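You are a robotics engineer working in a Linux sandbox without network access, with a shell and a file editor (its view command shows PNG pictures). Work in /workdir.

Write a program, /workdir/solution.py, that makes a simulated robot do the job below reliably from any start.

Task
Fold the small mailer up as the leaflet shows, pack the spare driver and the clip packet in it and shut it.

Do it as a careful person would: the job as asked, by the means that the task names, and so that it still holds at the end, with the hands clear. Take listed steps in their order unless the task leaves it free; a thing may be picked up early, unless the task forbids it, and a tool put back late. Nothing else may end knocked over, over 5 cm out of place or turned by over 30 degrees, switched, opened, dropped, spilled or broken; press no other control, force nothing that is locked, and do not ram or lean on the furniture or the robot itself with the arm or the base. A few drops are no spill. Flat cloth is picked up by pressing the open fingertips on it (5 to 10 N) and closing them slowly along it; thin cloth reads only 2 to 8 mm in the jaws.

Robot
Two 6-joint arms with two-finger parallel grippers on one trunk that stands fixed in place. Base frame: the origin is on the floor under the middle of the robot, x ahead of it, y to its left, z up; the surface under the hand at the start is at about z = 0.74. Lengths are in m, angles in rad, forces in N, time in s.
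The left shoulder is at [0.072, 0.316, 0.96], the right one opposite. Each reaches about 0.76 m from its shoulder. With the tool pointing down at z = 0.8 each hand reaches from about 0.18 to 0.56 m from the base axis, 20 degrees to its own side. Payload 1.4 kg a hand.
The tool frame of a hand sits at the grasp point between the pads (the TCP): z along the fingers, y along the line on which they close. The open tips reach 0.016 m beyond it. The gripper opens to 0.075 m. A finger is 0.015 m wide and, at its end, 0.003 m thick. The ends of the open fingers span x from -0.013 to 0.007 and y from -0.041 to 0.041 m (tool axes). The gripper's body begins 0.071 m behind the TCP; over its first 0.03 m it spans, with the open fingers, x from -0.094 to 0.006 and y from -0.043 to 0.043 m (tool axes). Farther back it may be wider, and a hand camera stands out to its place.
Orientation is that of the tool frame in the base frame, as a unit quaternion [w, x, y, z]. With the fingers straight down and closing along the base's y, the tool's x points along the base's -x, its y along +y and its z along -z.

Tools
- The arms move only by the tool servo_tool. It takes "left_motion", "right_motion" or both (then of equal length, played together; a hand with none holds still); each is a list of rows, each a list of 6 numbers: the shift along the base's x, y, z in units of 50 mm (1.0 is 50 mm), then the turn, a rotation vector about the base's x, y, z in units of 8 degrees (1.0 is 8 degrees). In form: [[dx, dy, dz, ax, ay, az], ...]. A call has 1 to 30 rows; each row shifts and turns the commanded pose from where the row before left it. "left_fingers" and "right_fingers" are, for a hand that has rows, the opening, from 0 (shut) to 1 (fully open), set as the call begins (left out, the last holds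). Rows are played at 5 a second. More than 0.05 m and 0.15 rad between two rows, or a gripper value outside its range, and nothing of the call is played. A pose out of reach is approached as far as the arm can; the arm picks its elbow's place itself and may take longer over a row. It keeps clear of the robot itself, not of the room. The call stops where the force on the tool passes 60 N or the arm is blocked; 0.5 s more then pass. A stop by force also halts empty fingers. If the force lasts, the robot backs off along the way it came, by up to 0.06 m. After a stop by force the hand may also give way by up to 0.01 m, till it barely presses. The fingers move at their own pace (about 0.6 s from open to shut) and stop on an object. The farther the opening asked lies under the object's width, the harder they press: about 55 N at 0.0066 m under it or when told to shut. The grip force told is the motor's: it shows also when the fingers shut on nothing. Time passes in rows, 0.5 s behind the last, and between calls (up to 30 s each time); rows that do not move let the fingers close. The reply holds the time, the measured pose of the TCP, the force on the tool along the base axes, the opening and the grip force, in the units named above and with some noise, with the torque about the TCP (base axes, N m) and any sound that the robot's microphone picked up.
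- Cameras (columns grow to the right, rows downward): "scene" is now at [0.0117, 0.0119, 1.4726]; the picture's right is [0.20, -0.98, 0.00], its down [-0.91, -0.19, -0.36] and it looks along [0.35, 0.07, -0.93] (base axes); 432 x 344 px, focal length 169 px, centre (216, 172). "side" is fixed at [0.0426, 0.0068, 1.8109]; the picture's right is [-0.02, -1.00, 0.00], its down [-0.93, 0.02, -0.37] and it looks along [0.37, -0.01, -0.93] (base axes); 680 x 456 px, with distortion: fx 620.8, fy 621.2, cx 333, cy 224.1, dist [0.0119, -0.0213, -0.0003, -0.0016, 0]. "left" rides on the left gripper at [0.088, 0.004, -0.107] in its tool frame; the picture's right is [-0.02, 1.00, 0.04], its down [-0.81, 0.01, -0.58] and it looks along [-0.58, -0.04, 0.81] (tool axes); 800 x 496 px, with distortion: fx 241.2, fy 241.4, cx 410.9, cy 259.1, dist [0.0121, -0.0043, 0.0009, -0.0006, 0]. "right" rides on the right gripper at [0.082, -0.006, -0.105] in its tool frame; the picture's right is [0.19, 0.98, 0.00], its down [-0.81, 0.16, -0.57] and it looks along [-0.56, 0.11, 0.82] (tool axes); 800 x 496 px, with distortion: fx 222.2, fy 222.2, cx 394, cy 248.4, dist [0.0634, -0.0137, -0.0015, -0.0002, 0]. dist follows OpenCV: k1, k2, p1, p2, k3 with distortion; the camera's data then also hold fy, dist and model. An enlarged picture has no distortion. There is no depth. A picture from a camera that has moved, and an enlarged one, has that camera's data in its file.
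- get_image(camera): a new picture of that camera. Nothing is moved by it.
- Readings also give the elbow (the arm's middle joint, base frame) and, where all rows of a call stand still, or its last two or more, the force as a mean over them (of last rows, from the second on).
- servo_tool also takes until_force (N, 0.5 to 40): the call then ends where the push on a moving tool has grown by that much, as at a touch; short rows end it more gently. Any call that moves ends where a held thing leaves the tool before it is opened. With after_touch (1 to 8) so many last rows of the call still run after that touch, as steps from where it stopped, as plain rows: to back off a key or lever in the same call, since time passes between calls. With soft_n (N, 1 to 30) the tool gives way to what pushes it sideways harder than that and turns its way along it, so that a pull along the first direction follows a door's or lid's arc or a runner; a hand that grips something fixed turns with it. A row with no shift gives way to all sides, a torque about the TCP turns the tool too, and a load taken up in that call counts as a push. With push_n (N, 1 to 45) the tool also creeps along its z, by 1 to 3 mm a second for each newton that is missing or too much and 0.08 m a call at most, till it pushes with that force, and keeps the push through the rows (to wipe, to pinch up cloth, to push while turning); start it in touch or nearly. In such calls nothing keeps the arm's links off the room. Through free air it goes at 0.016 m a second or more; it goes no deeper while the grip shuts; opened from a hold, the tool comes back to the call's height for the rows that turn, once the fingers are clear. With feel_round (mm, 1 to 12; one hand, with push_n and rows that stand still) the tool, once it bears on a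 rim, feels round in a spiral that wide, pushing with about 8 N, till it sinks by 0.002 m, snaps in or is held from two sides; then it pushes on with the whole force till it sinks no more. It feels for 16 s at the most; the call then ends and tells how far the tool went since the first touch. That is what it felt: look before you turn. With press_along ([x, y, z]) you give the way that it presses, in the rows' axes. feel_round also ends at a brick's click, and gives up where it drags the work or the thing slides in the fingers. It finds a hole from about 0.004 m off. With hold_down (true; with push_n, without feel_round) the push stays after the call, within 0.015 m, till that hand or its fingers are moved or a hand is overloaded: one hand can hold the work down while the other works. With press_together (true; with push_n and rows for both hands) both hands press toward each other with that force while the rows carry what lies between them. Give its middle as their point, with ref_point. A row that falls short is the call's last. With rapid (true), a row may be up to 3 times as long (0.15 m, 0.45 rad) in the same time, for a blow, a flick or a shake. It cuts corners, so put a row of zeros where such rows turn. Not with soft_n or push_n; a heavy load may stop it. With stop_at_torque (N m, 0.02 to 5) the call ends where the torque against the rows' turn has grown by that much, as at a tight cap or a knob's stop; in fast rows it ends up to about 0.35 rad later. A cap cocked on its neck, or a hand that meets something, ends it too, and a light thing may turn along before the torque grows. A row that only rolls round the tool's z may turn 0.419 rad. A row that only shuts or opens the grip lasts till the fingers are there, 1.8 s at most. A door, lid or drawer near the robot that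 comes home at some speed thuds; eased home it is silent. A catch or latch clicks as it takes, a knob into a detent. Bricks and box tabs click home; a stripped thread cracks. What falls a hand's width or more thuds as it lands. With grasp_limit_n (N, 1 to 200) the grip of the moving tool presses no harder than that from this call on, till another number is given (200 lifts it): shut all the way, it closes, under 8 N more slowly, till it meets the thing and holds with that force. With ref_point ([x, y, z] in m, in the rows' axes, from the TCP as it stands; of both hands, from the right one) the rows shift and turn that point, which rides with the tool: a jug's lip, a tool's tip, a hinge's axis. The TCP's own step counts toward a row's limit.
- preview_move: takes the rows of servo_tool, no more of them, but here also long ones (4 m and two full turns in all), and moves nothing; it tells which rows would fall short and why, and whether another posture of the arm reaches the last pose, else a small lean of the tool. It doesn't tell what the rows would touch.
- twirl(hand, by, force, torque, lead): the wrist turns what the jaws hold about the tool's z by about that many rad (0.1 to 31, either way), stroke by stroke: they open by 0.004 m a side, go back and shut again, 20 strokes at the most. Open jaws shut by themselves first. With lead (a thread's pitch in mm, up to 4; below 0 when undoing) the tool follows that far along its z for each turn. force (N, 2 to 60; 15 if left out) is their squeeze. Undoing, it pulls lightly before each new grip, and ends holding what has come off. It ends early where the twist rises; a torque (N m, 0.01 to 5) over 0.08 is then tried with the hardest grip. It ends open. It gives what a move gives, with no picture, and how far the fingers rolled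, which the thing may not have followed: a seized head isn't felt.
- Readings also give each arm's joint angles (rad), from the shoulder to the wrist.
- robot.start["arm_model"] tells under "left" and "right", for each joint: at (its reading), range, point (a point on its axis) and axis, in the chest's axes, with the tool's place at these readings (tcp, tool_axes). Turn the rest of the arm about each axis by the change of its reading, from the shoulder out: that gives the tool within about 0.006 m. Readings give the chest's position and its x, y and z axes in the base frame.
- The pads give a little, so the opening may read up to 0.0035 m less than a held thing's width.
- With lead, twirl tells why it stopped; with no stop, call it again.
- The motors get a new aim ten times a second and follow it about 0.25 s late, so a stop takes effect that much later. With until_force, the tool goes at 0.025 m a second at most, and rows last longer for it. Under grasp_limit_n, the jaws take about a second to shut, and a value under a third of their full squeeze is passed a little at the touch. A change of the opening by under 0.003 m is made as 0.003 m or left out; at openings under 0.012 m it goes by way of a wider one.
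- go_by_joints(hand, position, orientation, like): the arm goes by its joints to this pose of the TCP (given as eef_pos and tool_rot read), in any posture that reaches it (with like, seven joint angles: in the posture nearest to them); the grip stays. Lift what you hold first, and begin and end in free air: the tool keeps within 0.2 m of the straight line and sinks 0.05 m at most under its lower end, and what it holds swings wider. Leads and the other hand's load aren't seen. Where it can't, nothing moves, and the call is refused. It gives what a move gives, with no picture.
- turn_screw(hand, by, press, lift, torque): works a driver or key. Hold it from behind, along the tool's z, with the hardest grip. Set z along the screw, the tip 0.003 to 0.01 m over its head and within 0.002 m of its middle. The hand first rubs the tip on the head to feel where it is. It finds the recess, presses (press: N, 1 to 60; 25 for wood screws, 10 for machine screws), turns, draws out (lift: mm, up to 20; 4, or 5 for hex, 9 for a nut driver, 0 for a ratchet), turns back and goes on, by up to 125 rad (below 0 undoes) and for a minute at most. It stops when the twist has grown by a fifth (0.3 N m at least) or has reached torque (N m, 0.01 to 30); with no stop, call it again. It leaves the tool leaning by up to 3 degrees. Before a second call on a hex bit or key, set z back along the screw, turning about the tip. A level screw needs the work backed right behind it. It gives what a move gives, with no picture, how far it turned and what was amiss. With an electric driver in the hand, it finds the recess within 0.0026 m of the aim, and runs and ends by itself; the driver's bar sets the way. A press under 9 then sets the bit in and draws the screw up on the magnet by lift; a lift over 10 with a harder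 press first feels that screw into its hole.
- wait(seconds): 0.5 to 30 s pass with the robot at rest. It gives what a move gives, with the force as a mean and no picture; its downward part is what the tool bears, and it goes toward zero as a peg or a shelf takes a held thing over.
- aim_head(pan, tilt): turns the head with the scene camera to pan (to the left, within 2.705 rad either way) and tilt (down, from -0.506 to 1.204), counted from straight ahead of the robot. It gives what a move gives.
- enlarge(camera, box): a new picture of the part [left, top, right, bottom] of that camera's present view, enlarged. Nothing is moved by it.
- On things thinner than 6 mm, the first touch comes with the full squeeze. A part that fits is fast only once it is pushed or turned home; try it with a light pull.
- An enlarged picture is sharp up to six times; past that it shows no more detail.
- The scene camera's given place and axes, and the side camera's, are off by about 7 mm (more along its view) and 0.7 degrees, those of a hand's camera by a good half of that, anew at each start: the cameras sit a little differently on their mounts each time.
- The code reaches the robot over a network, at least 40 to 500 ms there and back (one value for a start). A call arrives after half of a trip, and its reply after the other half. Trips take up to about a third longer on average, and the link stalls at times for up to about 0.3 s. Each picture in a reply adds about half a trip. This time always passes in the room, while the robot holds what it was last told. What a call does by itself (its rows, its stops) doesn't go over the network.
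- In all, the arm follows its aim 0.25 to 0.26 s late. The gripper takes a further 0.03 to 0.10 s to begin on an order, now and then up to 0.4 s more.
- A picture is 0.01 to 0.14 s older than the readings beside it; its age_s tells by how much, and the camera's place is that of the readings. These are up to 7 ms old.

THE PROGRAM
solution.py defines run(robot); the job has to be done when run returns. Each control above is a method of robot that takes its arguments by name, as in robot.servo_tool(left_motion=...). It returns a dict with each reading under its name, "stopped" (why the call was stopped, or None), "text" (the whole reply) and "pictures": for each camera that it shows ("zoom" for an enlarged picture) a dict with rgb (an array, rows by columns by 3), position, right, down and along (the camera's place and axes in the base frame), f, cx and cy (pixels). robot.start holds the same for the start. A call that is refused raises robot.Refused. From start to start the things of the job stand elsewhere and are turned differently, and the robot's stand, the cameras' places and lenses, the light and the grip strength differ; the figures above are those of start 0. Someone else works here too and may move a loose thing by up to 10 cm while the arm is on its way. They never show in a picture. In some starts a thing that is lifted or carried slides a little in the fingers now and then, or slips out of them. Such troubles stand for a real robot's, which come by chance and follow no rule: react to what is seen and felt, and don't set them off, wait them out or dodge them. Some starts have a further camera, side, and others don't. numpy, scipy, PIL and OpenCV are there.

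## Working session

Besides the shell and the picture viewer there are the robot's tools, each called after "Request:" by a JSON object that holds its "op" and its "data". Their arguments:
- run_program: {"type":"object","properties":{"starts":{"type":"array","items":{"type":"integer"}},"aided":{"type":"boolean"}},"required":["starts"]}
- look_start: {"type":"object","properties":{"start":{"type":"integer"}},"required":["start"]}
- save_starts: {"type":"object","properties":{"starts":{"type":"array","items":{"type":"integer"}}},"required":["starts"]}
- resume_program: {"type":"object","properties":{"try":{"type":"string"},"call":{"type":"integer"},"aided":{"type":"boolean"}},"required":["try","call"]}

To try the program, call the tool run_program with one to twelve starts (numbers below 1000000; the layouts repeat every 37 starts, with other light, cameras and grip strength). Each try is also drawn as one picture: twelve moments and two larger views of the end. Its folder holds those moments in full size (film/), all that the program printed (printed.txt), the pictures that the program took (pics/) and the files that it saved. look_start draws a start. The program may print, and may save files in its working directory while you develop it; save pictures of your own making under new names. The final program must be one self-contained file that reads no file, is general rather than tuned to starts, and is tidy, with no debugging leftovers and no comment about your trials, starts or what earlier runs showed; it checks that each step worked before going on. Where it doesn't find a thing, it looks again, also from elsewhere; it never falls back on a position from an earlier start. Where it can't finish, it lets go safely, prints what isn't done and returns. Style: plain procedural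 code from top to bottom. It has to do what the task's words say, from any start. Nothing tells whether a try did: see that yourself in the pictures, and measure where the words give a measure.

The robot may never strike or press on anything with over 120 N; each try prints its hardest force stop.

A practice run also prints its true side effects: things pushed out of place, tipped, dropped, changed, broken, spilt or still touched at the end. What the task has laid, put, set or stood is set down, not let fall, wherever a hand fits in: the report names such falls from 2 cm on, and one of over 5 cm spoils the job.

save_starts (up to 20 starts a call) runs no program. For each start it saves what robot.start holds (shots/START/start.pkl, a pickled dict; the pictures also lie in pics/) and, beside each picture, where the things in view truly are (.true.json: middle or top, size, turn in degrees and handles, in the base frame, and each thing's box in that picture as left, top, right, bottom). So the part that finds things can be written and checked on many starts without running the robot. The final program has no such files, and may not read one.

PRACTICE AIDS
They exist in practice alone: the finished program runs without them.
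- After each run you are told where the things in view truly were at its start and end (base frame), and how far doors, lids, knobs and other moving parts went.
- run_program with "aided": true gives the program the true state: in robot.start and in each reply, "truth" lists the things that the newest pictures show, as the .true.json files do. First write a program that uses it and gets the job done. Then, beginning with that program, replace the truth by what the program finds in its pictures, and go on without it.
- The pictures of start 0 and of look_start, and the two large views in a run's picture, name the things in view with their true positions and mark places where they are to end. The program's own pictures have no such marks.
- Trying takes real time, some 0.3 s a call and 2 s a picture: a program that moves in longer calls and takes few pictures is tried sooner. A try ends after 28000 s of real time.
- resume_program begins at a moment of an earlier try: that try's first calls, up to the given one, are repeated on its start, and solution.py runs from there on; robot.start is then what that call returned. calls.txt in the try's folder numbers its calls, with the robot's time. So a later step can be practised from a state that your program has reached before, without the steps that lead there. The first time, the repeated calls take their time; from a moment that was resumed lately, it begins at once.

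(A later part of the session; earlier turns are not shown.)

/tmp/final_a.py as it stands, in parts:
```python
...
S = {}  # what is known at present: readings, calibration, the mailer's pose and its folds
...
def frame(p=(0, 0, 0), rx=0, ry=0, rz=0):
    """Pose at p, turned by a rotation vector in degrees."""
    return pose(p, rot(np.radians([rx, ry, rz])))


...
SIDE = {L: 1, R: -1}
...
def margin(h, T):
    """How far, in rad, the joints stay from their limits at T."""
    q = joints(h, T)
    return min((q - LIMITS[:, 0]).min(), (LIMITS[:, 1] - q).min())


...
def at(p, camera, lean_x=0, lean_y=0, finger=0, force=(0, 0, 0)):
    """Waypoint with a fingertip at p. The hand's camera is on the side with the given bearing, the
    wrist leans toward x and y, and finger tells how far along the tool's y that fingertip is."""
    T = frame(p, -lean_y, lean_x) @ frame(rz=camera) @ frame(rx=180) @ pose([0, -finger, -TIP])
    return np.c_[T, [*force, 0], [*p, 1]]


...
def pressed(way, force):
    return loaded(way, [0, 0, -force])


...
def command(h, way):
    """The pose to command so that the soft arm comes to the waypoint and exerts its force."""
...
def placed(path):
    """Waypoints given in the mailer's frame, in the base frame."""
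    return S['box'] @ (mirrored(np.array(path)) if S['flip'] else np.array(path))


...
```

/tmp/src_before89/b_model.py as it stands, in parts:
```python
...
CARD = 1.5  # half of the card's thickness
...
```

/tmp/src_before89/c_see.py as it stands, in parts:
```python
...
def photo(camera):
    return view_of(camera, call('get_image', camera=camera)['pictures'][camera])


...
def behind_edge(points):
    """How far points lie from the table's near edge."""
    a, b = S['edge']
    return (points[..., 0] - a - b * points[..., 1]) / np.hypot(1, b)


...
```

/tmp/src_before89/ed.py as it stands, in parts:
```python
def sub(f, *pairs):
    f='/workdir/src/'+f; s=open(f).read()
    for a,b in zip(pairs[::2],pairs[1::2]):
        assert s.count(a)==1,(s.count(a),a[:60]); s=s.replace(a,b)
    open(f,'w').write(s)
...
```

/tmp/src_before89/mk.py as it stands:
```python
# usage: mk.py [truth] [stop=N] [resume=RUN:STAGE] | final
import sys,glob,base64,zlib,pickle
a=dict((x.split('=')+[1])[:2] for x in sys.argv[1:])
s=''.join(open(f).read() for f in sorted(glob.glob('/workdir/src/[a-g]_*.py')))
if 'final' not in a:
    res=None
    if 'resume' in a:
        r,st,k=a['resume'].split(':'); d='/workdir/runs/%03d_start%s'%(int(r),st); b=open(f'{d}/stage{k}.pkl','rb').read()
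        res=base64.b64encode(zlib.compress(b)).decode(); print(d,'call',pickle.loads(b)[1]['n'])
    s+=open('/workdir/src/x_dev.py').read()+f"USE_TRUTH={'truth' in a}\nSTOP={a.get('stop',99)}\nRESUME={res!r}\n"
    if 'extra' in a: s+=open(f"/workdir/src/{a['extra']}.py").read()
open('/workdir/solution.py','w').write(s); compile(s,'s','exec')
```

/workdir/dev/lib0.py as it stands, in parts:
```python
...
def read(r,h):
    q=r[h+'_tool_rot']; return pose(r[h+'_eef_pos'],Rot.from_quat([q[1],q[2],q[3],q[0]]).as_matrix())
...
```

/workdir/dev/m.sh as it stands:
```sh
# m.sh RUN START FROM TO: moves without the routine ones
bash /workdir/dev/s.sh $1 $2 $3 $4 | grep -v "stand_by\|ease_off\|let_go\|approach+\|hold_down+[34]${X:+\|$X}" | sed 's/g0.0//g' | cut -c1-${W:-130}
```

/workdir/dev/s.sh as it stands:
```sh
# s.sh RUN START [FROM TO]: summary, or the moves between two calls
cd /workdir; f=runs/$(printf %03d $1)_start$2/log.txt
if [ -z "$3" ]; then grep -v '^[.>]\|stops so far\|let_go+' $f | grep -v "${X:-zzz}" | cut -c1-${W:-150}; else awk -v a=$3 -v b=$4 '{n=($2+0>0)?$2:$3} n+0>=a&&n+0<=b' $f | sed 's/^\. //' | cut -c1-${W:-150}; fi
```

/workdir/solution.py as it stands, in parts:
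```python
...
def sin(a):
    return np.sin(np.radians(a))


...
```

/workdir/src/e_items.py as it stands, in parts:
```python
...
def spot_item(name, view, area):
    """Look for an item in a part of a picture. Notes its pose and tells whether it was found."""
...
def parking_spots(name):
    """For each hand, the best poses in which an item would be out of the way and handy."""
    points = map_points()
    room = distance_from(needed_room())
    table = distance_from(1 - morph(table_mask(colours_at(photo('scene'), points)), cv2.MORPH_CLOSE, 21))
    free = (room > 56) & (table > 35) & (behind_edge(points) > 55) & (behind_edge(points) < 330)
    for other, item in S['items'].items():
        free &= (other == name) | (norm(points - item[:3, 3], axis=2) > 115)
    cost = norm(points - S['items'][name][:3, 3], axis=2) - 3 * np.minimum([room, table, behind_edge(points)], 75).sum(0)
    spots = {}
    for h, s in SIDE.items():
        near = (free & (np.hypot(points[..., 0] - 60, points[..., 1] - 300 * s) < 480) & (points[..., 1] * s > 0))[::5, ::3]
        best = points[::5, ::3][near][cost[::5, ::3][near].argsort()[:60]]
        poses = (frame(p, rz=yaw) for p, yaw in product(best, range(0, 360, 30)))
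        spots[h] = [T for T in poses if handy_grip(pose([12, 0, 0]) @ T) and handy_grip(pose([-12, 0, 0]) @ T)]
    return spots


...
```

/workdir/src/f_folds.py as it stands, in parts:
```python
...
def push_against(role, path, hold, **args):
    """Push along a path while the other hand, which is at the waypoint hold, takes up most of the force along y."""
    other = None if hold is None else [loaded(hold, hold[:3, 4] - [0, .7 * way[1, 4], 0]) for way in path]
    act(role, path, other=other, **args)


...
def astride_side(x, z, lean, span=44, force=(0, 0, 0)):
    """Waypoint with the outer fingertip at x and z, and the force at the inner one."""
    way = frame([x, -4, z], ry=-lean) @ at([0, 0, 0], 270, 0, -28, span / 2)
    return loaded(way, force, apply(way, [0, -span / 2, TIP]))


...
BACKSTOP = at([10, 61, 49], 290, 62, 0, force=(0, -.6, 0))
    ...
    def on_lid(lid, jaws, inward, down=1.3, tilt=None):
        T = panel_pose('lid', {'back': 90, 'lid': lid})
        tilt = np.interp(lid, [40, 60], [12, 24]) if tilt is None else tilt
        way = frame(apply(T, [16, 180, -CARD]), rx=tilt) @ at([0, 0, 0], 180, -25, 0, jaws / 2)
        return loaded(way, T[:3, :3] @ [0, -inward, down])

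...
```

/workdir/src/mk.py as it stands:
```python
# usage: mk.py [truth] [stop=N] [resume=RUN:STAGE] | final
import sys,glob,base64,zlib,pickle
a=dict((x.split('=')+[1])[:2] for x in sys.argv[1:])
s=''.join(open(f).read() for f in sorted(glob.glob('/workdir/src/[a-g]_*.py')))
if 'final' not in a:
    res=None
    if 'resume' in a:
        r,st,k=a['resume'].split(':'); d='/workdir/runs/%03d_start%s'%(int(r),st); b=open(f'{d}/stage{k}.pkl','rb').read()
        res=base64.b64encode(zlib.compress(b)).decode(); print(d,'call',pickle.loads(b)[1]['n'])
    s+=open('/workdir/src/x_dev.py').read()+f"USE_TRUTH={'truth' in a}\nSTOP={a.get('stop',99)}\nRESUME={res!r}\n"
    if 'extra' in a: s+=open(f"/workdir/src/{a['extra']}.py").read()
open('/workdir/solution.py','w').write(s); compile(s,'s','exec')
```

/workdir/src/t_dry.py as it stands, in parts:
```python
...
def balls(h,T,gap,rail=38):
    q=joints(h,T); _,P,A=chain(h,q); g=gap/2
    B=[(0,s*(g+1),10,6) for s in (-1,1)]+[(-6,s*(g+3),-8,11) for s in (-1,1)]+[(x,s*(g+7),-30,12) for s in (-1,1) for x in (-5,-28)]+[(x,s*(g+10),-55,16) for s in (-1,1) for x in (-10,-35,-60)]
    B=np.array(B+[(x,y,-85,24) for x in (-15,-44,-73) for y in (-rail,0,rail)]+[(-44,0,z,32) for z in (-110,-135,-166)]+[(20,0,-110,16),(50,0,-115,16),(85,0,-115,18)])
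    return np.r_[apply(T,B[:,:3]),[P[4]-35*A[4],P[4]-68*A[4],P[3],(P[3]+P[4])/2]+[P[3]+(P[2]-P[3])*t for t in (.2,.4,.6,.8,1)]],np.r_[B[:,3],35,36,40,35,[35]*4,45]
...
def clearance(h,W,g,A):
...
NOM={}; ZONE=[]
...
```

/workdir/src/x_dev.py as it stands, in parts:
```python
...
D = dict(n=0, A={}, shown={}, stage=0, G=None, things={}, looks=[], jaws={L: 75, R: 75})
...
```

```bash
cd /workdir; grep -h "leant" runs/09[4-9]*/log.txt | cut -c1-160; grep -l "leant" runs/09[4-9]*/log.txt runs/098*/calls.txt; bash dev/m.sh 99 213 376 385 | cut -c1-170; sed -n '/^def lock_side/,/^def regrip_side/p' src/f_folds.py; sed -n '/^def roll_side/,/^def lock_side/p' src/f_folds.py
```

```text
! TEXT 383 lock_side+12 the right forearm leant on something, up to 6 N
! TEXT 415 lock_side+4 the right forearm leant on something, up to 4 N
runs/099_start213/log.txt
runs/099_start229/log.txt
376 roll_side+9 r(45 -7 14)e(-1 -3 2)F(1 -0 2)g44.2 Rtop=99 Rinner=44
377 lock_side+4 r(59 -6 8)e(1 -2 0)F(3 -3 1)g32.0 Rinner=60
378 lock_side+5 r(67 -6 8)e(3 -2 -3)F(3 0 -0)g18.4 Rtop=74 Rinner=96
379 lock_side+10 r(78 -5 10)e(1 -1 -3)F(-7 4 1)g11.6 box(0 -1 -0 1) Rtop=65 Rinner=113
380 lock_side+10 r(82 -7 8)e(2 -3 -3)F(1 -1 -1)g8.5 box(2 -1 -0 0) Rtop=73 Rinner=107
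381 lock_side+12 r(77 -7 7)e(-3 -3 -1)F(8 -4 20)g9.5 box(2 -1 -0 0) Rtop=77 Rinner=103
382 lock_side+12 r(77 -8 6)e(-3 -4 -2)F(4 -3 23)g10.2 box(2 -1 -0 0)
! TEXT 383 lock_side+12 the right forearm leant on something, up to 6 N
! TEXT 383 lock_side+12 heard: click
383 lock_side+12 r(77 -8 6)e(-3 -4 -3)F(-2 2 21)g9.9 box(2 -1 -0 0) Rtop=80 Rinner=100
384 lock_side+12 r(82 -6 7)e(2 -2 -2)F(0 -0 1)g9.2 box(2 -1 -0 0)
385 lock_side+13 r(81 -6 10)e(1 -2 -2)F(-2 2 -1)g54.7 box(2 -1 -0 0)
def lock_side():
    """Squeeze the rolled wall, rocking so that its tab rides over the floor, then push the tab into its slot."""
    way, clicks = astride_side, S['clicks']
    expect({own('outer'): 90, own('top'): 81, own('inner'): 98})
    act(L, way(-89.5, 7, 1, 32, (.5, 0, -1)), jaws=32, still=1)
    act(L, way(-89.8, 11, -1, 26), jaws=0, grip=30, still=3)
    for lean in (9, 0, 8, 0, 7, 0):
        span = gap(who(L))
        if span < 9.3 and lean:
            break
        act(L, way(-89.8, 11, lean, max(span - 6, 9.6)), jaws=0, grip=30 if span > 15 else 50, turn_step=3, still=1)
    for lean, grip, force in ((-7, 50, 20), (-7, 25, 24), (-4, 12, 24), (0, 12, 2)):
        act(L, way(-89.8, 9, lean, 9.6, (0, 0, -force)), jaws=0, grip=grip, step=20, turn_step=4, still=2)
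    act(L, way(-90, 10, 6, 10), jaws=55, grip=200, still=2)
    act(L, pose([0, -20, 0]) @ way(-90, 90, 10, 10))
    ease_off(R, FLOOR_HOLD, 18)
    ridge = at([-83, -3, 62], 200, -10, -25)
    act(L, raised(ridge, 30), jaws=0)
    act(L, [raised(ridge, 6)] + [loaded(ridge, [f / 10, 0, -f]) for f in (0, 6, 14 + S['try'])], step=8, still=2)
    act(L, [pressed(ridge, 4), raised(ridge, 10), raised(ridge, 40)], step=15)
    if S['clicks'] > clicks:
        S['locked'].add(who(L))
        expect({'front': 89.3, 'back': 91.2, own('front ear'): 89.5, own('back ear'): 89.5})


# ---------------------------------------------------------------- the lid

LID_GRIP = mirrored(at([-52, 51.5, 105], 0, -55, 0))
WING_PINCH = at([-47, 50, 105], 0, -55, 0)
RIDGE_HOLD = at([85, 0, 60], 250, 15, -4)
BACKSTOP = at([10, 61, 49], 290, 62, 0, force=(0, -.6, 0))
TUCK_ANGLES = (10, 45, 90, 135, 170)
TUCK_POSTURES = (290, -70, -20), (290, -55, -12), (280, -40, -20), (270, -30, -45), (260, -25, -55)


def grip_lid():
    """Pinch the upright lid from the side, and bring the mailer back to its place by it."""
    approach(R, at([210, 0, 170], 230, 40, -10), jaws=40)
    way = with_lid(LID_GRIP, S['folds']['lid'])
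    act(R, drawn(way, 120))
    act(R, way, step=20)
    act(R, way, jaws=0, still=2)
    S['box'] = S['place']
    act(R, LID_GRIP, step=10, still=2)


def release_lid():
    act(R, LID_GRIP, jaws=40, still=1)
    act(R, drawn(LID_GRIP, 130))


def push_flap(path, **args):
    """Push a flap of the lid while the hand that holds the lid takes up the force."""
    act(L, path, other=[loaded(LID_GRIP, -way[:3, 4], way[:3, 5]) for way in path], **args)


def sweep_flap(way, goal, force):
    """Push a flap round to the goal. Where the fingertip lags, wait for it and push harder. Returns the last force."""
    angle = 0
    for _ in range(14):
        aim = min(angle + 24, goal)
        path = [way((angle + aim) / 2, force), way(aim, force)]
        push_flap(path, step=12)
        behind = lag(L, path[1]) @ path[1][:3, 4] / force
        angle, force = aim - np.clip(2 * (behind - 4), 0, 24), np.clip(force + .15 * (behind - 1), 3, 9)
        if angle == goal:
            break
    return force


def fold_tuck():
    """Fold the tuck only so far that it still springs against the front wall: that holds the lid shut."""
    def way(angle, force, off=4):
        point, push = on_panel('tuck', {'back': 90, 'tuck': angle}, [-20, 244, -off])
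        return at(point, *[np.interp(angle, TUCK_ANGLES, v) for v in zip(*TUCK_POSTURES)], force=push * force)

    expect({'tuck': 65})
    above = at([-140, 0, 230], 280, -55, -20)
    grip_lid()
    approach(L, above, jaws=0)
    act(L, raised(way(5, 0, 12), 45))
    act(L, way(5, 0, 12), step=20)
    sweep_flap(way, 113 + 6 * S['try'], 4.5 + S['try'])
    wait(5)
    push_flap([way(a, 0) for a in range(110, 29, -20)], step=20)
    act(L, above)
    release_lid()


def pinch_wing():
    """Sweep a wing round with one finger and pinch it flat against the lid: then two layers are in the jaws."""
    def way(angle, force, jaws=75, off=4):
        point, push = on_panel('left wing', {'back': 90, 'left wing': angle}, [-107, 156.5, -off])
        return at(point, 0, -55, 0, jaws / 2 + 1.5, push * force)

    approach(L, drawn(way(0, 0, off=15), 70), jaws=75)
    for attempt in range(3):
        act(L, way(0, 0, off=15), step=20)
        force = sweep_flap(way, 150, 3.5 + attempt)
        for jaws in (60, 45, 30, 15):
            push_flap([way(150 + (75 - jaws) / 4, force, jaws)], jaws=jaws)
        act(L, pose([0, -1.5, 0]) @ WING_PINCH, jaws=0, other=LID_GRIP, still=2)
        wait(4)
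        if gap(who(L)) > 3.6:
            return
        act(L, WING_PINCH, jaws=75, still=2)
        act(L, [drawn(WING_PINCH, 130), drawn(way(0, 0, off=15), 70)])
    raise InterruptedError('the wing slips off the finger')


def with_lid(way, angle):
    """A waypoint on the upright lid, carried along as the lid swings to an angle."""
    return panel_pose('lid', {'back': 90, 'lid': angle}) @ inv(panel_pose('lid', {'back': 90})) @ way


def fold_wings():
    """Fold both wings, and while both hands pinch them, bend the lid's own crease."""
    expect({'lid': 24, 'left wing': 103, 'right wing': 103})
    S['flip'] = False
    grip_lid()
    pinch_wing()
    release_lid()
    S['flip'] = True
    pinch_wing()
    act_both([pressed(with_lid(WING_PINCH, a), 3) for a in range(9, 55, 9)], step=12)
    wait(5)
    act_both([with_lid(WING_PINCH, a) for a in (45, 35, 24)], step=12)
    clear = with_lid(pose([0, -28, 0]) @ WING_PINCH, 24)
    act_both(clear, jaws=75, step=10, still=1)
    act_both(drawn(clear, 90), step=12)


def square_wing():
    """A pinched wing leans inward. Reach in under the tuck and draw it out until it stands square."""
    def way(x):
        return at(on_panel('lid', S['folds'], [x, 157, 37])[0], 160, -20, -58)

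    expect({own('wing'): 90})
    hold_down(R, RIDGE_HOLD, 7)
    approach(L, drawn(way(-55), 90), jaws=0)
    act(L, way(-50), step=15)
    act(L, way(-68.5), step=8, still=1)
    act(L, [way(-55), drawn(way(-55), 90)], step=15)
    ease_off(R, pose([5, 0, 0]) @ RIDGE_HOLD, 7)


def nudge_wings():
    """Push the wings in a little, lest they catch on the side walls."""
    way = at(on_panel('lid', S['folds'], [-80 + 2 * S['try'], 168, 33])[0], 0, -55, 0)
    approach(L, drawn(way, 90), jaws=0)
    approach(R, mirrored(drawn(way, 90)), jaws=0)
    act_both([drawn(way, 20), way], step=10, still=1)
    act_both(drawn(way, 110))


def tuck_in():
    """Fold the tuck in with one finger, close the other on the lid, and steer the tuck in behind the front wall.
    The other hand lies behind the box, so that it doesn't slide away."""
    def on_tuck(lid, tuck, jaws=75, share=1):
        point, push = on_panel('tuck', {'back': 90, 'lid': lid, 'tuck': tuck}, [16, 239, -CARD])
        way = frame(point, rx=np.interp(tuck, [65, 112], [2, 12])) @ at([0, 0, 0], 180, -25, 0, -jaws / 2)
        return loaded(way, share * push * np.interp(tuck, [62, 112], [1, 3.5]) + extra)

    def on_lid(lid, jaws, inward, down=1.3, tilt=None):
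        T = panel_pose('lid', {'back': 90, 'lid': lid})
        tilt = np.interp(lid, [40, 60], [12, 24]) if tilt is None else tilt
        way = frame(apply(T, [16, 180, -CARD]), rx=tilt) @ at([0, 0, 0], 180, -25, 0, jaws / 2)
        return loaded(way, T[:3, :3] @ [0, -inward, down])

    def too_high():
        return -lag(L, on_lid(72, jaws, 0))[2]

    if S['try'] and S['folds']['lid'] < 36:
        nudge_wings()
    extra = np.zeros(3)
    start = S['folds']['lid'] + S['folds']['back'] - 90, S['folds']['tuck']
    expect({'front': 90, 'back': 90.5, 'lid': 90, 'tuck': 88, 'left wing': 90, 'right wing': 90})
    approach(R, pose([0, -30, 0]) @ drawn(BACKSTOP, 140), jaws=0)
    act(R, [pose([0, 6, 0]) @ drawn(BACKSTOP, d) for d in (110, 0)] + [pressed(BACKSTOP, 0)], step=20)
    approach(L, pose([-120, 0, 50]) @ pressed(on_tuck(*start), 0), jaws=75)
    act(L, [pose([-40, 0, 0]) @ raised(on_tuck(*start), 30), raised(on_tuck(*start), 8)])
    for angles in np.linspace(start, (40, 112), 4):
        push_against(L, [on_tuck(*angles)], BACKSTOP, step=6)
        extra = np.clip(extra + .1 * lag(L, on_tuck(*angles)), -2, 2)
    for jaws in (65, 55, 46, 40):
        push_against(L, [on_tuck(40, 112, jaws, .8)], BACKSTOP, jaws=jaws)
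    jaws = 30 if S['try'] else 33
    push_against(L, [on_lid(a, jaws, 3.2 + .5 * S['try']) for a in (45, 52, 58, 64, 72)], BACKSTOP, jaws=jaws, step=6, still=1)
    for down in (2.5, 4, 5, 6):
        if not 2 < too_high() < 24:
            break
        if too_high() > 11 and down > 2.5:  # the tuck stands on the front wall
            jaws -= 4
        push_against(L, [on_lid(72, jaws, 2.5, down)], BACKSTOP, jaws=jaws, still=1)
    if too_high() > 11:
        raise InterruptedError('the lid is stuck')
    for jaws, tilt in ((39, 14), (50, 5), (75, 5)):
        act(L, on_lid(74, jaws, 1.4, 2.2, tilt), jaws=jaws, other=pressed(BACKSTOP, 0))
    act(L, [on_lid(a, 75, 1, down, 5) for a, down in ((80, 3), (90, 4), (91, 8), (91, 13))], step=8)
    act(R, [pose([0, 6, 0]) @ drawn(BACKSTOP, d) for d in (0, 130)], step=20)
    wait(6)
    act(L, [on_lid(90, 75, 0, 4, 5), on_lid(88, 75, 0, 0, 5), raised(on_lid(88, 75, 0, 0, 5), 100)], step=12)


def press_lid():
    def way(lid, force):
        return pressed(at(on_panel('lid', {'back': 90, 'lid': lid}, [0, 185, -3])[0], 180, -15, 0), force)

    start = S['folds']['lid']
    expect({'lid': 90, 'tuck': 88})
    approach(L, raised(way(start, 0), 50), jaws=0)
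    act(L, [way(start, 0), way(90, 4), way(91, 14)], step=8)
    wait(8)
    ease_off(L, way(90, 0), 14)
def roll_side():
    """Stand the outer wall up with one finger while the other rolls the inner wall over the ears."""
    way = astride_side
    hold_down(R, FLOOR_HOLD, 18)
    approach(L, way(-200, 100, 40), jaws=44)
    act(L, [way(-175, 20, 66), way(-135, 12, 68), way(-124, 21, 66, force=(.5, 0, .5)),
            way(-110, 35, 60, force=(1, 0, 0))], step=12)
    act(L, [way(-89, 40, 50, force=(2, 0, 0)), way(-89, 40, 30, force=(2, 0, 0)),
            way(-89, 38, 22, force=(1.5, 0, -2))], step=8)
    act(L, [way(-89, 30, 16, force=(1.5, 0, -2)), way(-89, 24, 12, force=(1.5, 0, -3)),
            way(-89.5, 7, 7, force=(1, 0, -3))], step=8)
    lock_side()


def regrip_side():
    hold_down(R, FLOOR_HOLD, 18)
    approach(L, pose([0, -20, 0]) @ astride_side(-98, 90, 6, 32), jaws=32)
    act(L, astride_side(-98, 10, 3, 32), step=15)
    lock_side()


def lock_side():
```

```bash
cd /workdir; for a in "212 459 464" "212 482 486" "213 476 480" "229 515 519" "230 457 461"; do echo "== $a"; bash dev/m.sh 99 $a | cut -c1-150; done
```

```text
== 212 459 464
459 close_jaws+4 l(-367 24 -2)e(-2 -0 -2)F(-0 1 -0)g35.3
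460 close_jaws+4 l(-366 25 -2)e(-1 -0 -2)F(0 -1 0)g35.3
461 take+16 l(-365 21 19)e(-0 -4 -7)F(-0 -1 -2)g35.3
! TEXT 462 pack+9 stopped in row 9 (left hand): the held thing left the tool; the commanded pose is now the measured one
463 pack+9 l(-243 -21 55)e(-3 1 0)F(-0 -0 -2)g0.7
! CUT 463 <lambda> the jaws are empty
== 212 482 486
482 close_jaws+4 l(-350 11 2)e(-1 1 1)F(-0 1 -1)g11.9
483 close_jaws+4 l(-349 10 2)e(-1 0 1)F(-0 -0 -0)
484 close_jaws+4 l(-349 10 2)e(-1 0 1)F(0 -0 -0)
485 take+16 l(-349 11 22)e(-1 1 -1)F(1 -1 0)
! CUT 485 <lambda> the jaws are empty
== 213 476 480
476 close_jaws+4 r(378 -68 -0)e(-0 1 -0)F(0 -0 -0)g21.1
477 close_jaws+4 r(379 -69 -0)e(0 -0 -0)F(-0 -0 -0)
478 close_jaws+4 r(379 -69 -0)e(0 -0 -0)F(-0 0 -0)
479 take+16 r(379 -70 26)e(0 -1 -2)F(-1 1 -2)
! CUT 479 <lambda> the jaws are empty
== 229 515 519
515 close_jaws+4 r(429 80 -0)e(0 0 1)F(0 1 -0)g12.0
516 close_jaws+4 r(429 79 -1)e(0 -1 0)F(-1 -2 0)g0.6
517 close_jaws+4 r(429 79 -1)e(0 -1 0)F(-0 -1 0)g0.6
518 take+16 r(429 79 19)e(0 -1 -4)F(1 5 -1)g0.6
! CUT 518 <lambda> the jaws are empty
== 230 457 461
457 close_jaws+4 r(371 1 0)e(1 -1 0)F(0 -0 -0)g14.9
458 close_jaws+4 r(371 0 -0)e(1 -1 -0)F(0 -0 0)
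459 close_jaws+4 r(371 0 -0)e(1 -1 -0)F(0 0 0)
460 take+16 r(370 -0 22)e(-0 -2 -2)F(-0 -2 -1)
! CUT 460 <lambda> the jaws are empty
```

```bash
cd /workdir; grep -n "FLOOR_HOLD =" -A1 src/f_folds.py; sed -n '/^def astride_side/,/^def roll_side/p' src/f_folds.py; cat src/t_dry.py | cut -c1-260; grep -E "^(383|384) " runs/099_start213/calls.txt | cut -c1-80; ls runs/099_start213/film runs/099_start229/film | tr '\n' ' ';  grep -E "^415 " runs/099_start229/calls.txt | cut -c1-80; bash dev/m.sh 99 229 406 416 | cut -c1-140
```

```text
160:FLOOR_HOLD = at([38, 0, 2], 345, 25, -20)
161-
def astride_side(x, z, lean, span=44, force=(0, 0, 0)):
    """Waypoint with the outer fingertip at x and z, and the force at the inner one."""
    way = frame([x, -4, z], ry=-lean) @ at([0, 0, 0], 270, 0, -28, span / 2)
    return loaded(way, force, apply(way, [0, -span / 2, TIP]))


def roll_side():
# dry run of the folds: python3 t_dry.py edge_a yaw
import sys,os; os.chdir('/tmp'); DRY=True
exec(open('/workdir/solution.py').read())
def log(*a): pass
def balls(h,T,gap,rail=38):
    q=joints(h,T); _,P,A=chain(h,q); g=gap/2
    B=[(0,s*(g+1),10,6) for s in (-1,1)]+[(-6,s*(g+3),-8,11) for s in (-1,1)]+[(x,s*(g+7),-30,12) for s in (-1,1) for x in (-5,-28)]+[(x,s*(g+10),-55,16) for s in (-1,1) for x in (-10,-35,-60)]
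    B=np.array(B+[(x,y,-85,24) for x in (-15,-44,-73) for y in (-rail,0,rail)]+[(-44,0,z,32) for z in (-110,-135,-166)]+[(20,0,-110,16),(50,0,-115,16),(85,0,-115,18)])
    return np.r_[apply(T,B[:,:3]),[P[4]-35*A[4],P[4]-68*A[4],P[3],(P[3]+P[4])/2]+[P[3]+(P[2]-P[3])*t for t in (.2,.4,.6,.8,1)]],np.r_[B[:,3],35,36,40,35,[35]*4,45]
def pdist(Q,O):
    d=np.roll(O,-1,0)-O; v=Q[:,None,:2]-O; t=np.clip((v*d).sum(2)/(d*d).sum(1),0,1)
    cr=d[:,0]*v[...,1]-d[:,1]*v[...,0]; inside=(cr>=0).all(1)|(cr<=0).all(1)
    return np.hypot(norm(v-t[...,None]*d,axis=2).min(1)*~inside,Q[:,2])-1.5
FP=np.array([(x,y,17.5-t) for t in np.arange(0,72,3.) for x in (6,-t*.46,-6-.93*t) for y in (0,np.interp(t,[0,28,70],[2.5,7,24]))])
def clearance(h,W,g,A):
    Bi=inv(S['box']); C,r=balls(h,W,g,26); F=apply(Bi@W,np.r_[(FP+[0,g/2,0]),(FP+[0,g/2,0])*[1,-1,1]])
    X=np.r_[F,apply(Bi,C[14:])]; r=np.r_[np.zeros(len(F)),r[14:]]; out=[((X[:,2]-r).min()+8,'table')]
    low=apply(S['box'],X)[X[:,2]-r<24]
    if len(low): ZONE.append((abs(low[:,1]).max(),low[:,0].max()-working_place(0)[0,3],D['step']))
    for k,p in PANELS.items():
        T=panel_pose(k,A)
        if T[2,2]<.999 or abs(T[2,3])>1: out.append(((pdist(apply(inv(T),X),p[3])-r).min(),k))
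    return min(out)
def arm_gap(P):
    (A,a),(B,b)=[balls(h,P[h],D['jaws'][h]) for h in SIDE]; return (norm(A[:,None]-B,axis=2)-a[:,None]-b).min()
NOM={}; ZONE=[]
def check(paths):
    who_=caller(); W={h:np.reshape(p,(-1,4,6)) for h,p in paths.items()}; bad={}
    def note(k,v,lim):
        if v<min(lim,bad.get(k,1e9)): bad[k]=round(v)
    for i in range(max(map(len,W.values()))):
        now={h:w[min(i,len(w)-1)] for h,w in W.items()}
        for h,w in now.items():
            C=command(h,w); note('REACH '+h,100*min(margin(h,C),margin(h,w)),2); c,r=balls(h,C,D['jaws'][h]); note('LEAD',-norm(C[:3,3]-w[:3,3]),-125)
            note('BODY '+h,(np.hypot(np.maximum(c[:,0]-150,0),np.maximum(c[:,2]-850,0))-r).min(),20); note('CMD',arm_gap({**NOM,h:C}),-5)
        for t in (.2,.4,.6,.8,1):
            P={h:pose(NOM[h][:3,3]*(1-t)+t*w[:3,3],rot(t*rotvec(w[:3,:3]@NOM[h][:3,:3].T))@NOM[h][:3,:3]) for h,w in now.items()}
            note('ARMS',arm_gap({**NOM,**P}),0)
            for h in P:
                after=who_.startswith(('stand_by','ease_off')); d,k=clearance(h,P[h],D['jaws'][h],{**S['folds'],**S['expected']} if after else D['before'])
                if after or who_.startswith(('approach','hold_down','pack','put_down','grip_lid','carry_m','tuck_in+23')): note(f'HIT {h} {k}',d,-2.5)
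        NOM.update({h:w[:,:4] for h,w in now.items()})
    if bad: print(D['step'],who_,bad)
class Fake:
    Refused=KeyError
    def __getattr__(s,n):
        def f(**k):
            r={'text':'clock','stopped':None,'clock':0}
            for h in SIDE:
                T=S['cmd'][h]; r[h+'_eef_pos']=T[:3,3]/1000; r[h+'_tool_rot']=np.roll(Rotation.from_matrix(T[:3,:3]).as_quat(),1); r[h+'_finger_gap']=max(D['jaws'][h],4)/1000
            return r
        return f
S.update(robot=Fake(),clicks=0,flip=False,table=741,cal=dict.fromkeys(SIDE,CAL_MEAN),trims=dict.fromkeys(SIDE,0),items={},folds=dict.fromkeys(PANELS,0),expected={},locked={L,R},edge=(float(sys.argv[1]),0))
S['box']=working_place(float(sys.argv[2])); NOM.update({h:at([330,340*s,911],125*s)[:,:4] for h,s in SIDE.items()}); S['cmd']=dict(NOM); wait(1); STOP=99
if len(sys.argv)>3: exec(sys.argv[3]); sys.exit()
fold_box()
def take(h,name,grip):
    NOM[h]=S['cmd'][h]=raised(S['items'][name]@grip,30)[:,:4]; D['jaws'][h]=SIZES[name][1]; wait(1)
for n,y in ((DRIVER,370),(PACKET,-370)): S['items'][n]=frame([420,y,741],rz=90); perform(lambda:pack(n))
shut_box(); print(D['n'],max(ZONE),max(ZONE,key=lambda z:z[1]))
383 739.2 s servo_tool
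384 741.4 s servo_tool
runs/099_start213/film: 00_0s.png 01_36s.png 02_78s.png 03_129s.png 04_168s.png 05_260s.png 06_430s.png 07_531s.png 08_657s.png 09_811s.png 10_1004s.png 11_1228s.png  runs/099_start229/film: 00_0s.png 01_38s.png 02_95s.png 03_147s.png 04_205s.png 05_287s.png 06_441s.png 07_549s.png 08_677s.png 09_838s.png 10_1088s.png 11_1313s.png 415 808.9 s servo_tool
= 406 straighten_walls moved(0 -1 -0) back=93
> 406 roll_side flip 
409 hold_down+5 l(-39 -1 4)e(-2 -3 2)F(1 2 4)
410 hold_down+8 l(-39 0 4)e(-2 -2 2)F(-1 0 19)
412 roll_side+5 r(88 -3 74)e(-0 1 1)F(0 0 -2)g43.8 Router=69 Rtop=58 Rinner=20
413 roll_side+7 r(47 -4 56)e(-1 -0 2)F(1 -0 2)g43.8 Router=90 Rtop=76 Rinner=26
414 roll_side+9 r(45 -6 14)e(-1 -2 2)F(0 -1 2)g43.8 Rtop=98 Rinner=44
! TEXT 415 lock_side+4 the right forearm leant on something, up to 4 N
415 lock_side+4 r(57 -6 9)e(-0 -2 1)F(1 -1 3)g31.5 Rinner=59 Rbe=89
416 lock_side+5 r(64 -6 9)e(0 -2 -2)F(3 -1 -2)g22.8 Rtop=82 Rinner=82
```

```bash
cd /workdir; cat > /tmp/g.py <<'EOF'
def closest(P,j):
    (A,a),(B,b)=[balls(h,P[h],j[h]) for h in SIDE]; d=norm(A[:,None]-B,axis=2)-a[:,None]-b; i,k=np.unravel_index(d.argmin(),d.shape); return round(d.min()),int(i),int(k)
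print(len(balls(L,NOM[L],0)[1]))
S['flip']=True; A={**S['folds'],'front':90,'back':90,'left front ear':88,'left back ear':88,'right front ear':88,'right back ear':88,'tuck':20}
for cam,lx,ly in ((345,25,-20),(345,30,-20),(345,32,-15),(345,35,-20),(345,30,-12),(335,30,-20),(355,30,-20),(0,30,-20)):
    row=[]
    for x in (400,420,460):
        S['box']=frame([x,0,741],rz=-90); H=placed(pressed(at([38,0,2],cam,lx,ly),18))
        W=[(placed(astride_side(-89.5,7,1,32)),32),(placed(astride_side(-89.8,9,-7,9.6,(0,0,-24))),9.6),(placed(astride_side(-89.8,11,-1,26)),26)]
        row.append((min(closest({L:H[:,:4],R:w[:,:4]},{L:0,R:g}) for w,g in W),min(closest({L:H[:,:4],R:command(R,w)},{L:0,R:g})[0] for w,g in W),round(100*min(margin(L,H),margin(L,command(L,H))))))
    c=clearance(L,H[:,:4],0,A); print(cam,lx,ly,row,round(c[0]),c[1])
EOF
python3 src/t_dry.py 300 0 "exec(open('/tmp/g.py').read())"; grep -n FLOOR_HOLD src/f_folds.py
```

```text
38
160:FLOOR_HOLD = at([38, 0, 2], 345, 25, -20)
200:    hold_down(R, FLOOR_HOLD, 18)
208:    ease_off(R, FLOOR_HOLD, 18)
239:    hold_down(R, FLOOR_HOLD, 18)
252:    ease_off(R, FLOOR_HOLD, 18)
264:    hold_down(R, FLOOR_HOLD, 18)
276:    hold_down(R, FLOOR_HOLD, 18)
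297:    ease_off(R, FLOOR_HOLD, 18)Traceback (most recent call last):
  File "/workdir/src/t_dry.py", line 55, in <module>
    if len(sys.argv)>3: exec(sys.argv[3]); sys.exit()
                        ~~~~^^^^^^^^^^^^^
  File "<string>", line 1, in <module>
  File "<string>", line 11, in <module>
  File "/workdir/src/t_dry.py", line 19, in clearance
    if len(low): ZONE.append((abs(low[:,1]).max(),low[:,0].max()-working_place(0)[0,3],D['step']))
                                                                                       ~^^^^^^^^
KeyError: 'step'
```

```bash
cd /workdir; sed -i '1i D["step"]="x"' /tmp/g.py; python3 src/t_dry.py 300 0 "exec(open('/tmp/g.py').read())"; sed -n 192,255p src/f_folds.py
```

```text
38
345 25 -20 [((-9, 30, 30), -2, 87), ((-6, 30, 30), -2, 95), ((0, 20, 16), -2, 112)] 1 tuck
345 30 -20 [((9, 30, 30), 8, 81), ((10, 20, 16), 8, 89), ((10, 20, 16), 9, 106)] 2 tuck
345 32 -15 [((14, 20, 16), 9, 87), ((14, 20, 16), 10, 96), ((14, 20, 16), 11, 114)] -13 tuck
345 35 -20 [((21, 20, 16), 19, 76), ((21, 20, 16), 19, 84), ((21, 20, 16), 19, 101)] 2 front
345 30 -12 [((10, 20, 16), 4, 95), ((10, 20, 16), 4, 104), ((10, 20, 16), 7, 119)] -25 tuck
335 30 -20 [((8, 20, 16), 3, 83), ((8, 20, 16), 3, 91), ((8, 20, 16), 5, 109)] -4 tuck
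355 30 -20 [((8, 30, 30), 10, 79), ((11, 30, 30), 11, 87), ((15, 21, 19), 13, 104)] 3 front
0 30 -20 [((8, 30, 30), 10, 78), ((11, 30, 30), 11, 85), ((15, 21, 16), 12, 102)] 1 front
    ease_off(R, floor, 18)


def raise_side():
    def way(x, z, lean, force=0):
        return at([x, -22, z], 270, -lean, 0, 2, np.array([.5, 0, .8]) * force)

    expect({own('outer'): 35, own('inner'): 20})
    hold_down(R, FLOOR_HOLD, 18)
    approach(L, way(-250, 50, 40), jaws=0)
    act(L, way(-230, 4, 54))
    act(L, way(-204, 1, 54), step=12)
    arc = (-198, 15, 56), (-187, 35, 60), (-172, 55, 62), (-152, 75, 62), (-125, 90, 62), (-95, 97, 55)
    act(L, [way(*point, 1) for point in arc], step=10)
    wait(4)
    act(L, [way(-125, 90, 55), way(-200, 55, 65)])
    ease_off(R, FLOOR_HOLD, 18)


def crease_side():
    """Pinch the side at the top of its outer wall and bend it there, so that it will roll at both creases."""
    def way(outer, slope, off=0):
        point, _ = on_panel('left outer', {'left outer': outer}, [-146.4, -15, 0])
        return frame(point, ry=slope - 90) @ at([0, 0, off], 270, 0, -28)

    outer = S['folds'][own('outer')]
    slope = outer + S['folds'][own('top')] + S['folds'][own('inner')]
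    expect({own('outer'): 32, own('top'): 45, own('inner'): 15})
    approach(L, way(outer, slope - 20, 90), jaws=36)
    act(L, way(outer, slope, 80))
    act(L, way(outer, slope), step=15)
    act(L, way(outer, slope), jaws=0, still=2)
    act(L, [way(33, 70), way(30, 85), way(24, 100), way(17, 113)], step=8)
    wait(6)
    act(L, [way(24, 100), way(32, 90)], step=8)
    act(L, way(32, 90), jaws=30, still=1)
    act(L, [way(32, 88, 80), BESIDE])


def straighten_walls():
    """Nudge the front and back wall upright, so that their ears lie low enough for the side to roll over."""
    def behind_wing(angle, x=-114, force=0):
        return at(on_panel('back', {'back': angle}, [x, 168, -7])[0], 270, -55, -15, force=[0, -force, 0])

    def before_front(x, y, force=0):
        return at([x, y, 45], 180, -25, -20, force=[0, force, 0])

    hold_down(R, FLOOR_HOLD, 18)
    if S['folds']['back'] < 85:
        expect({'back': 90})
        approach(L, at([-220, 0, 110], 270, -45, -15), jaws=0)
        act(L, [behind_wing(52, -170), behind_wing(52)])
        act(L, [behind_wing(70), behind_wing(93, force=1 + .5 * S['try'])], step=15)
        act(L, [behind_wing(72), behind_wing(72, -220)])
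    if S['folds']['front'] < 85:
        expect({'front': 88})
        approach(L, at([-220, -90, 100], 225, -25, -20), jaws=0)
        act(L, [before_front(-150, -100), before_front(-70, -100), before_front(-70, -75)])
        act(L, [before_front(-70, -58), before_front(-70, -55, 1.5 + S['try'])], step=8)
        act(L, [before_front(-70, -100), before_front(-150, -100)])
    ease_off(R, FLOOR_HOLD, 18)


def astride_side(x, z, lean, span=44, force=(0, 0, 0)):
```

```bash
cd /workdir; cat > /tmp/g.py <<'EOF'
D["step"]="x"
def closest(P,j):
    (A,a),(B,b)=[balls(h,P[h],j[h]) for h in SIDE]; d=norm(A[:,None]-B,axis=2)-a[:,None]-b; i,k=np.unravel_index(d.argmin(),d.shape); return round(d.min()),int(i),int(k)
S['flip']=True; A0={**S['folds'],'front':90,'back':90,'left front ear':88,'left back ear':88,'right front ear':88,'right back ear':88}
for x0,cam,lx,ly in ((38,345,25,-20),(35,350,29,-20),(35,350,30,-20),(34,350,31,-20),(35,350,30,-22),(35,355,30,-21)):
    row=[]
    for x in (400,460):
        S['box']=frame([x,0,741],rz=-90); H=placed(pressed(at([x0,0,2],cam,lx,ly),18))
        W=[(placed(astride_side(-89.5,7,1,32)),32),(placed(astride_side(-89.8,9,-7,9.6,(0,0,-24))),9.6),(placed(astride_side(-89.8,11,-1,26)),26)]
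        row.append(min(closest({L:H[:,:4],R:w[:,:4]},{L:0,R:g}) for w,g in W))
    cs=[clearance(L,H[:,:4],0,A) for A in ({**A0,'tuck':20},{**S['folds'],'left outer':90,'left top':82,'left inner':97},{**S['folds'],'front':90},{**A0,'left front ear':92})]
    print(x0,cam,lx,ly,row,[(round(c[0]),c[1]) for c in cs])
EOF
python3 src/t_dry.py 300 0 "exec(open('/tmp/g.py').read())"; grep -E "^(-|>|!|=)" runs/099_start230/log.txt | sed -n '/stage 9\|# 9\|<lambda>/,$p' | grep -E "driver|packet|CUT" | tail -12 | cut -c1-160
```

```text
38 345 25 -20 [(-9, 30, 30), (0, 20, 16)] [(1, 'tuck'), (2, 'left top'), (4, 'front'), (4, 'front')]
35 350 29 -20 [(1, 30, 30), (8, 20, 16)] [(4, 'front'), (1, 'left top'), (4, 'front'), (4, 'front')]
35 350 30 -20 [(5, 30, 30), (10, 20, 16)] [(4, 'front'), (0, 'left top'), (4, 'front'), (4, 'front')]
34 350 31 -20 [(8, 30, 30), (11, 20, 16)] [(3, 'front'), (0, 'left top'), (3, 'front'), (3, 'front')]
35 350 30 -22 [(6, 30, 30), (11, 20, 16)] [(3, 'front'), (0, 'left top'), (3, 'front'), (3, 'front')]
35 355 30 -21 [(5, 30, 30), (13, 21, 16)] [(2, 'front'), (2, 'left top'), (2, 'front'), (2, 'front')]
- item 37 spare driver left (458 115 4) err(-5 1 -0 0)
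- item 52 spare driver scene (460 367 0) err(-5 1 -1 0)
- item 54 clip packet scene (421 -363 9) err(-5 4 0 0)
- item 428 spare driver scene (457 367 0) err(-8 1 -1 0)
- item 430 spare driver left (458 366 0) err(-6 0 -1 0)
- item 448 spare driver scene (429 6 90) err(-7 2 0 0)
- item 450 clip packet scene (418 -363 9) err(-8 4 -0 0)
- item 452 clip packet right (419 -363 9) err(-7 4 -0 0)
! CUT 460 <lambda> the jaws are empty
- item 472 clip packet scene (470 -282 9) err(-8 3 0 0)
- item 474 clip packet right (472 -282 9) err(-6 3 0 0)
- item 492 clip packet scene (438 10 90) err(6 2 -1 0)
```

```bash
cd /workdir; sed -i 's/^FLOOR_HOLD = .*/FLOOR_HOLD = at([35, 0, 2], 352, 30, -20)/' src/f_folds.py; python3 src/mk.py; for a in "250 0" "380 180"; do python3 src/t_dry.py $a | grep -E "raise_side|straighten|roll_side|regrip|^[0-9]"; done; awk 'length>120{print FILENAME":"FNR": "$0}' src/[a-g]_*.py
```

```text
385 (np.float64(327.0310879784515), np.float64(51.0), 'raise_side') (np.float64(291.9766076771758), np.float64(122.72340970588482), 'fold_back_wall')
385 (np.float64(327.0310879784515), np.float64(51.0), 'raise_side') (np.float64(291.9766076771758), np.float64(122.72340970588482), 'fold_back_wall')
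src/b_model.py:20:         'wing': ('lid', 77, [(76.5, 112.3), (92.6, 116.7), (110, 131.5), (125.9, 154.4), (125.9, 184.7), (76.5, 202.6)])}
src/c_see.py:108:     slots = [np.array([(x - 2.35, -10.9, CARD), (x - 2.35, 10.9, CARD), (x + 2.35, 10.9, CARD), (x + 2.35, -10.9, CARD)])
src/e_items.py:66:         if any(spot_item(name, photo(h), (near - 80, near + 440, 300 * s - 350, 300 * s + 350)) for h, s in SIDE.items()):
src/e_items.py:155:     cost = norm(points - S['items'][name][:3, 3], axis=2) - 3 * np.minimum([room, table, behind_edge(points)], 75).sum(0)
src/e_items.py:158:         near = (free & (np.hypot(points[..., 0] - 60, points[..., 1] - 300 * s) < 480) & (points[..., 1] * s > 0))[::5, ::3]
src/e_items.py:205:         behind, pulled, free = (outward @ at([depth + 24 * sin(lean) + x, 0, 3], 90 * SIDE[h], -lean) for x in (14, -70, -60))
src/f_folds.py:469:     push_against(L, [on_lid(a, jaws, 3.2 + .5 * S['try']) for a in (45, 52, 58, 64, 72)], BACKSTOP, jaws=jaws, step=6, still=1)
```

```bash
cd /workdir; sed -n 106,110p src/c_see.py; sed -n 17,21p src/b_model.py; cat > /tmp/e.py <<'EOF'
exec(open('/workdir/src/ed.py').read())
sub('b_model.py',"(125.9, 154.4), (125.9, 184.7), (76.5, 202.6)])}","(125.9, 154.4), (125.9, 184.7),\n                             (76.5, 202.6)])}")
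sub('c_see.py',"np.array([(x - 2.35, -10.9, CARD), (x - 2.35, 10.9, CARD), (x + 2.35, 10.9, CARD), (x + 2.35, -10.9, CARD)])",
 "np.array([(x + 2.35 * i, 10.9 * j, CARD) for i, j in ((-1, -1), (-1, 1), (1, 1), (1, -1))])")
sub('e_items.py',"""        if any(spot_item(name, photo(h), (near - 80, near + 440, 300 * s - 350, 300 * s + 350)) for h, s in SIDE.items()):
            return
""","""        for h, s in SIDE.items():
            if spot_item(name, photo(h), (near - 80, near + 440, 300 * s - 350, 300 * s + 350)):
                return
""",
"""    cost = norm(points - S['items'][name][:3, 3], axis=2) - 3 * np.minimum([room, table, behind_edge(points)], 75).sum(0)
""","""    leeway = np.minimum([room, table, behind_edge(points)], 75).sum(0)
    cost = norm(points - S['items'][name][:3, 3], axis=2) - 3 * leeway
""",
"""        near = (free & (np.hypot(points[..., 0] - 60, points[..., 1] - 300 * s) < 480) & (points[..., 1] * s > 0))[::5, ::3]
""","""        reach = np.hypot(points[..., 0] - 60, points[..., 1] - 300 * s)
        near = (free & (reach < 480) & (points[..., 1] * s > 0))[::5, ::3]
""",
"""at([depth + 24 * sin(lean) + x, 0, 3], 90 * SIDE[h], -lean) for x in (14, -70, -60))""",
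"""at([depth + 24 * sin(lean) + x, 0, 3], 90 * SIDE[h], -lean)
                                for x in (14, -70, -60))""")
sub('f_folds.py',"""    push_against(L, [on_lid(a, jaws, 3.2 + .5 * S['try']) for a in (45, 52, 58, 64, 72)], BACKSTOP, jaws=jaws, step=6, still=1)
""","""    lowering = [on_lid(a, jaws, 3.2 + .5 * S['try']) for a in (45, 52, 58, 64, 72)]
    push_against(L, lowering, BACKSTOP, jaws=jaws, step=6, still=1)
""")
EOF
python3 /tmp/e.py; python3 src/mk.py; python3 src/t_dry.py 300 0 | tail -3 | cut -c1-200; python3 src/t_park2.py 5 6; python3 src/mk.py final; cp solution.py /tmp/final_b.py; awk 'length>120' solution.py | wc -l; grep -n -i -E "truth|open\(|pickle|debug|TODO|trial|run [0-9]|start [0-9]" solution.py
```

```text
def outline_samples():
    """Points along the blank's outline and its two slots, with the outward directions there."""
    slots = [np.array([(x - 2.35, -10.9, CARD), (x - 2.35, 10.9, CARD), (x + 2.35, 10.9, CARD), (x + 2.35, -10.9, CARD)])
             for x in (-81.6, 81.6)]
    points, normals = [], []
        'outer': ('floor', 88.3, [(87.8, -52.9), (146.4, -52.9), (146.4, 52.9), (87.8, 52.9)]),
        'top': ('outer', 146.4, [(145.4, -48.7), (154, -48.5), (154, 48.5), (145.4, 48.7)]),
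        'inner': ('top', 153, [(152.5, -48.5), (208.7, -45.6), (208.7, 45.6), (152.5, 48.5)]),
        'wing': ('lid', 77, [(76.5, 112.3), (92.6, 116.7), (110, 131.5), (125.9, 154.4), (125.9, 184.7), (76.5, 202.6)])}
    panels = {name: (parent, point, way, np.array(half + [(-x, y) for x, y in half[::-1]]))
carry_mailer carry_mailer+13 {'HIT left left wing': -25, 'HIT left lid': -25, 'HIT left tuck': -28}
385 (np.float64(327.0310879784515), np.float64(51.0), 'raise_side') (np.float64(291.9766076771758), np.float64(122.72340970588482), 'fold_back_wall')
37 [ 2 19 16]
0
```

```bash
cd /workdir; cmp solution.py /tmp/final_b.py && echo same; wc -l solution.py
```

```text
same
1921 solution.py
```

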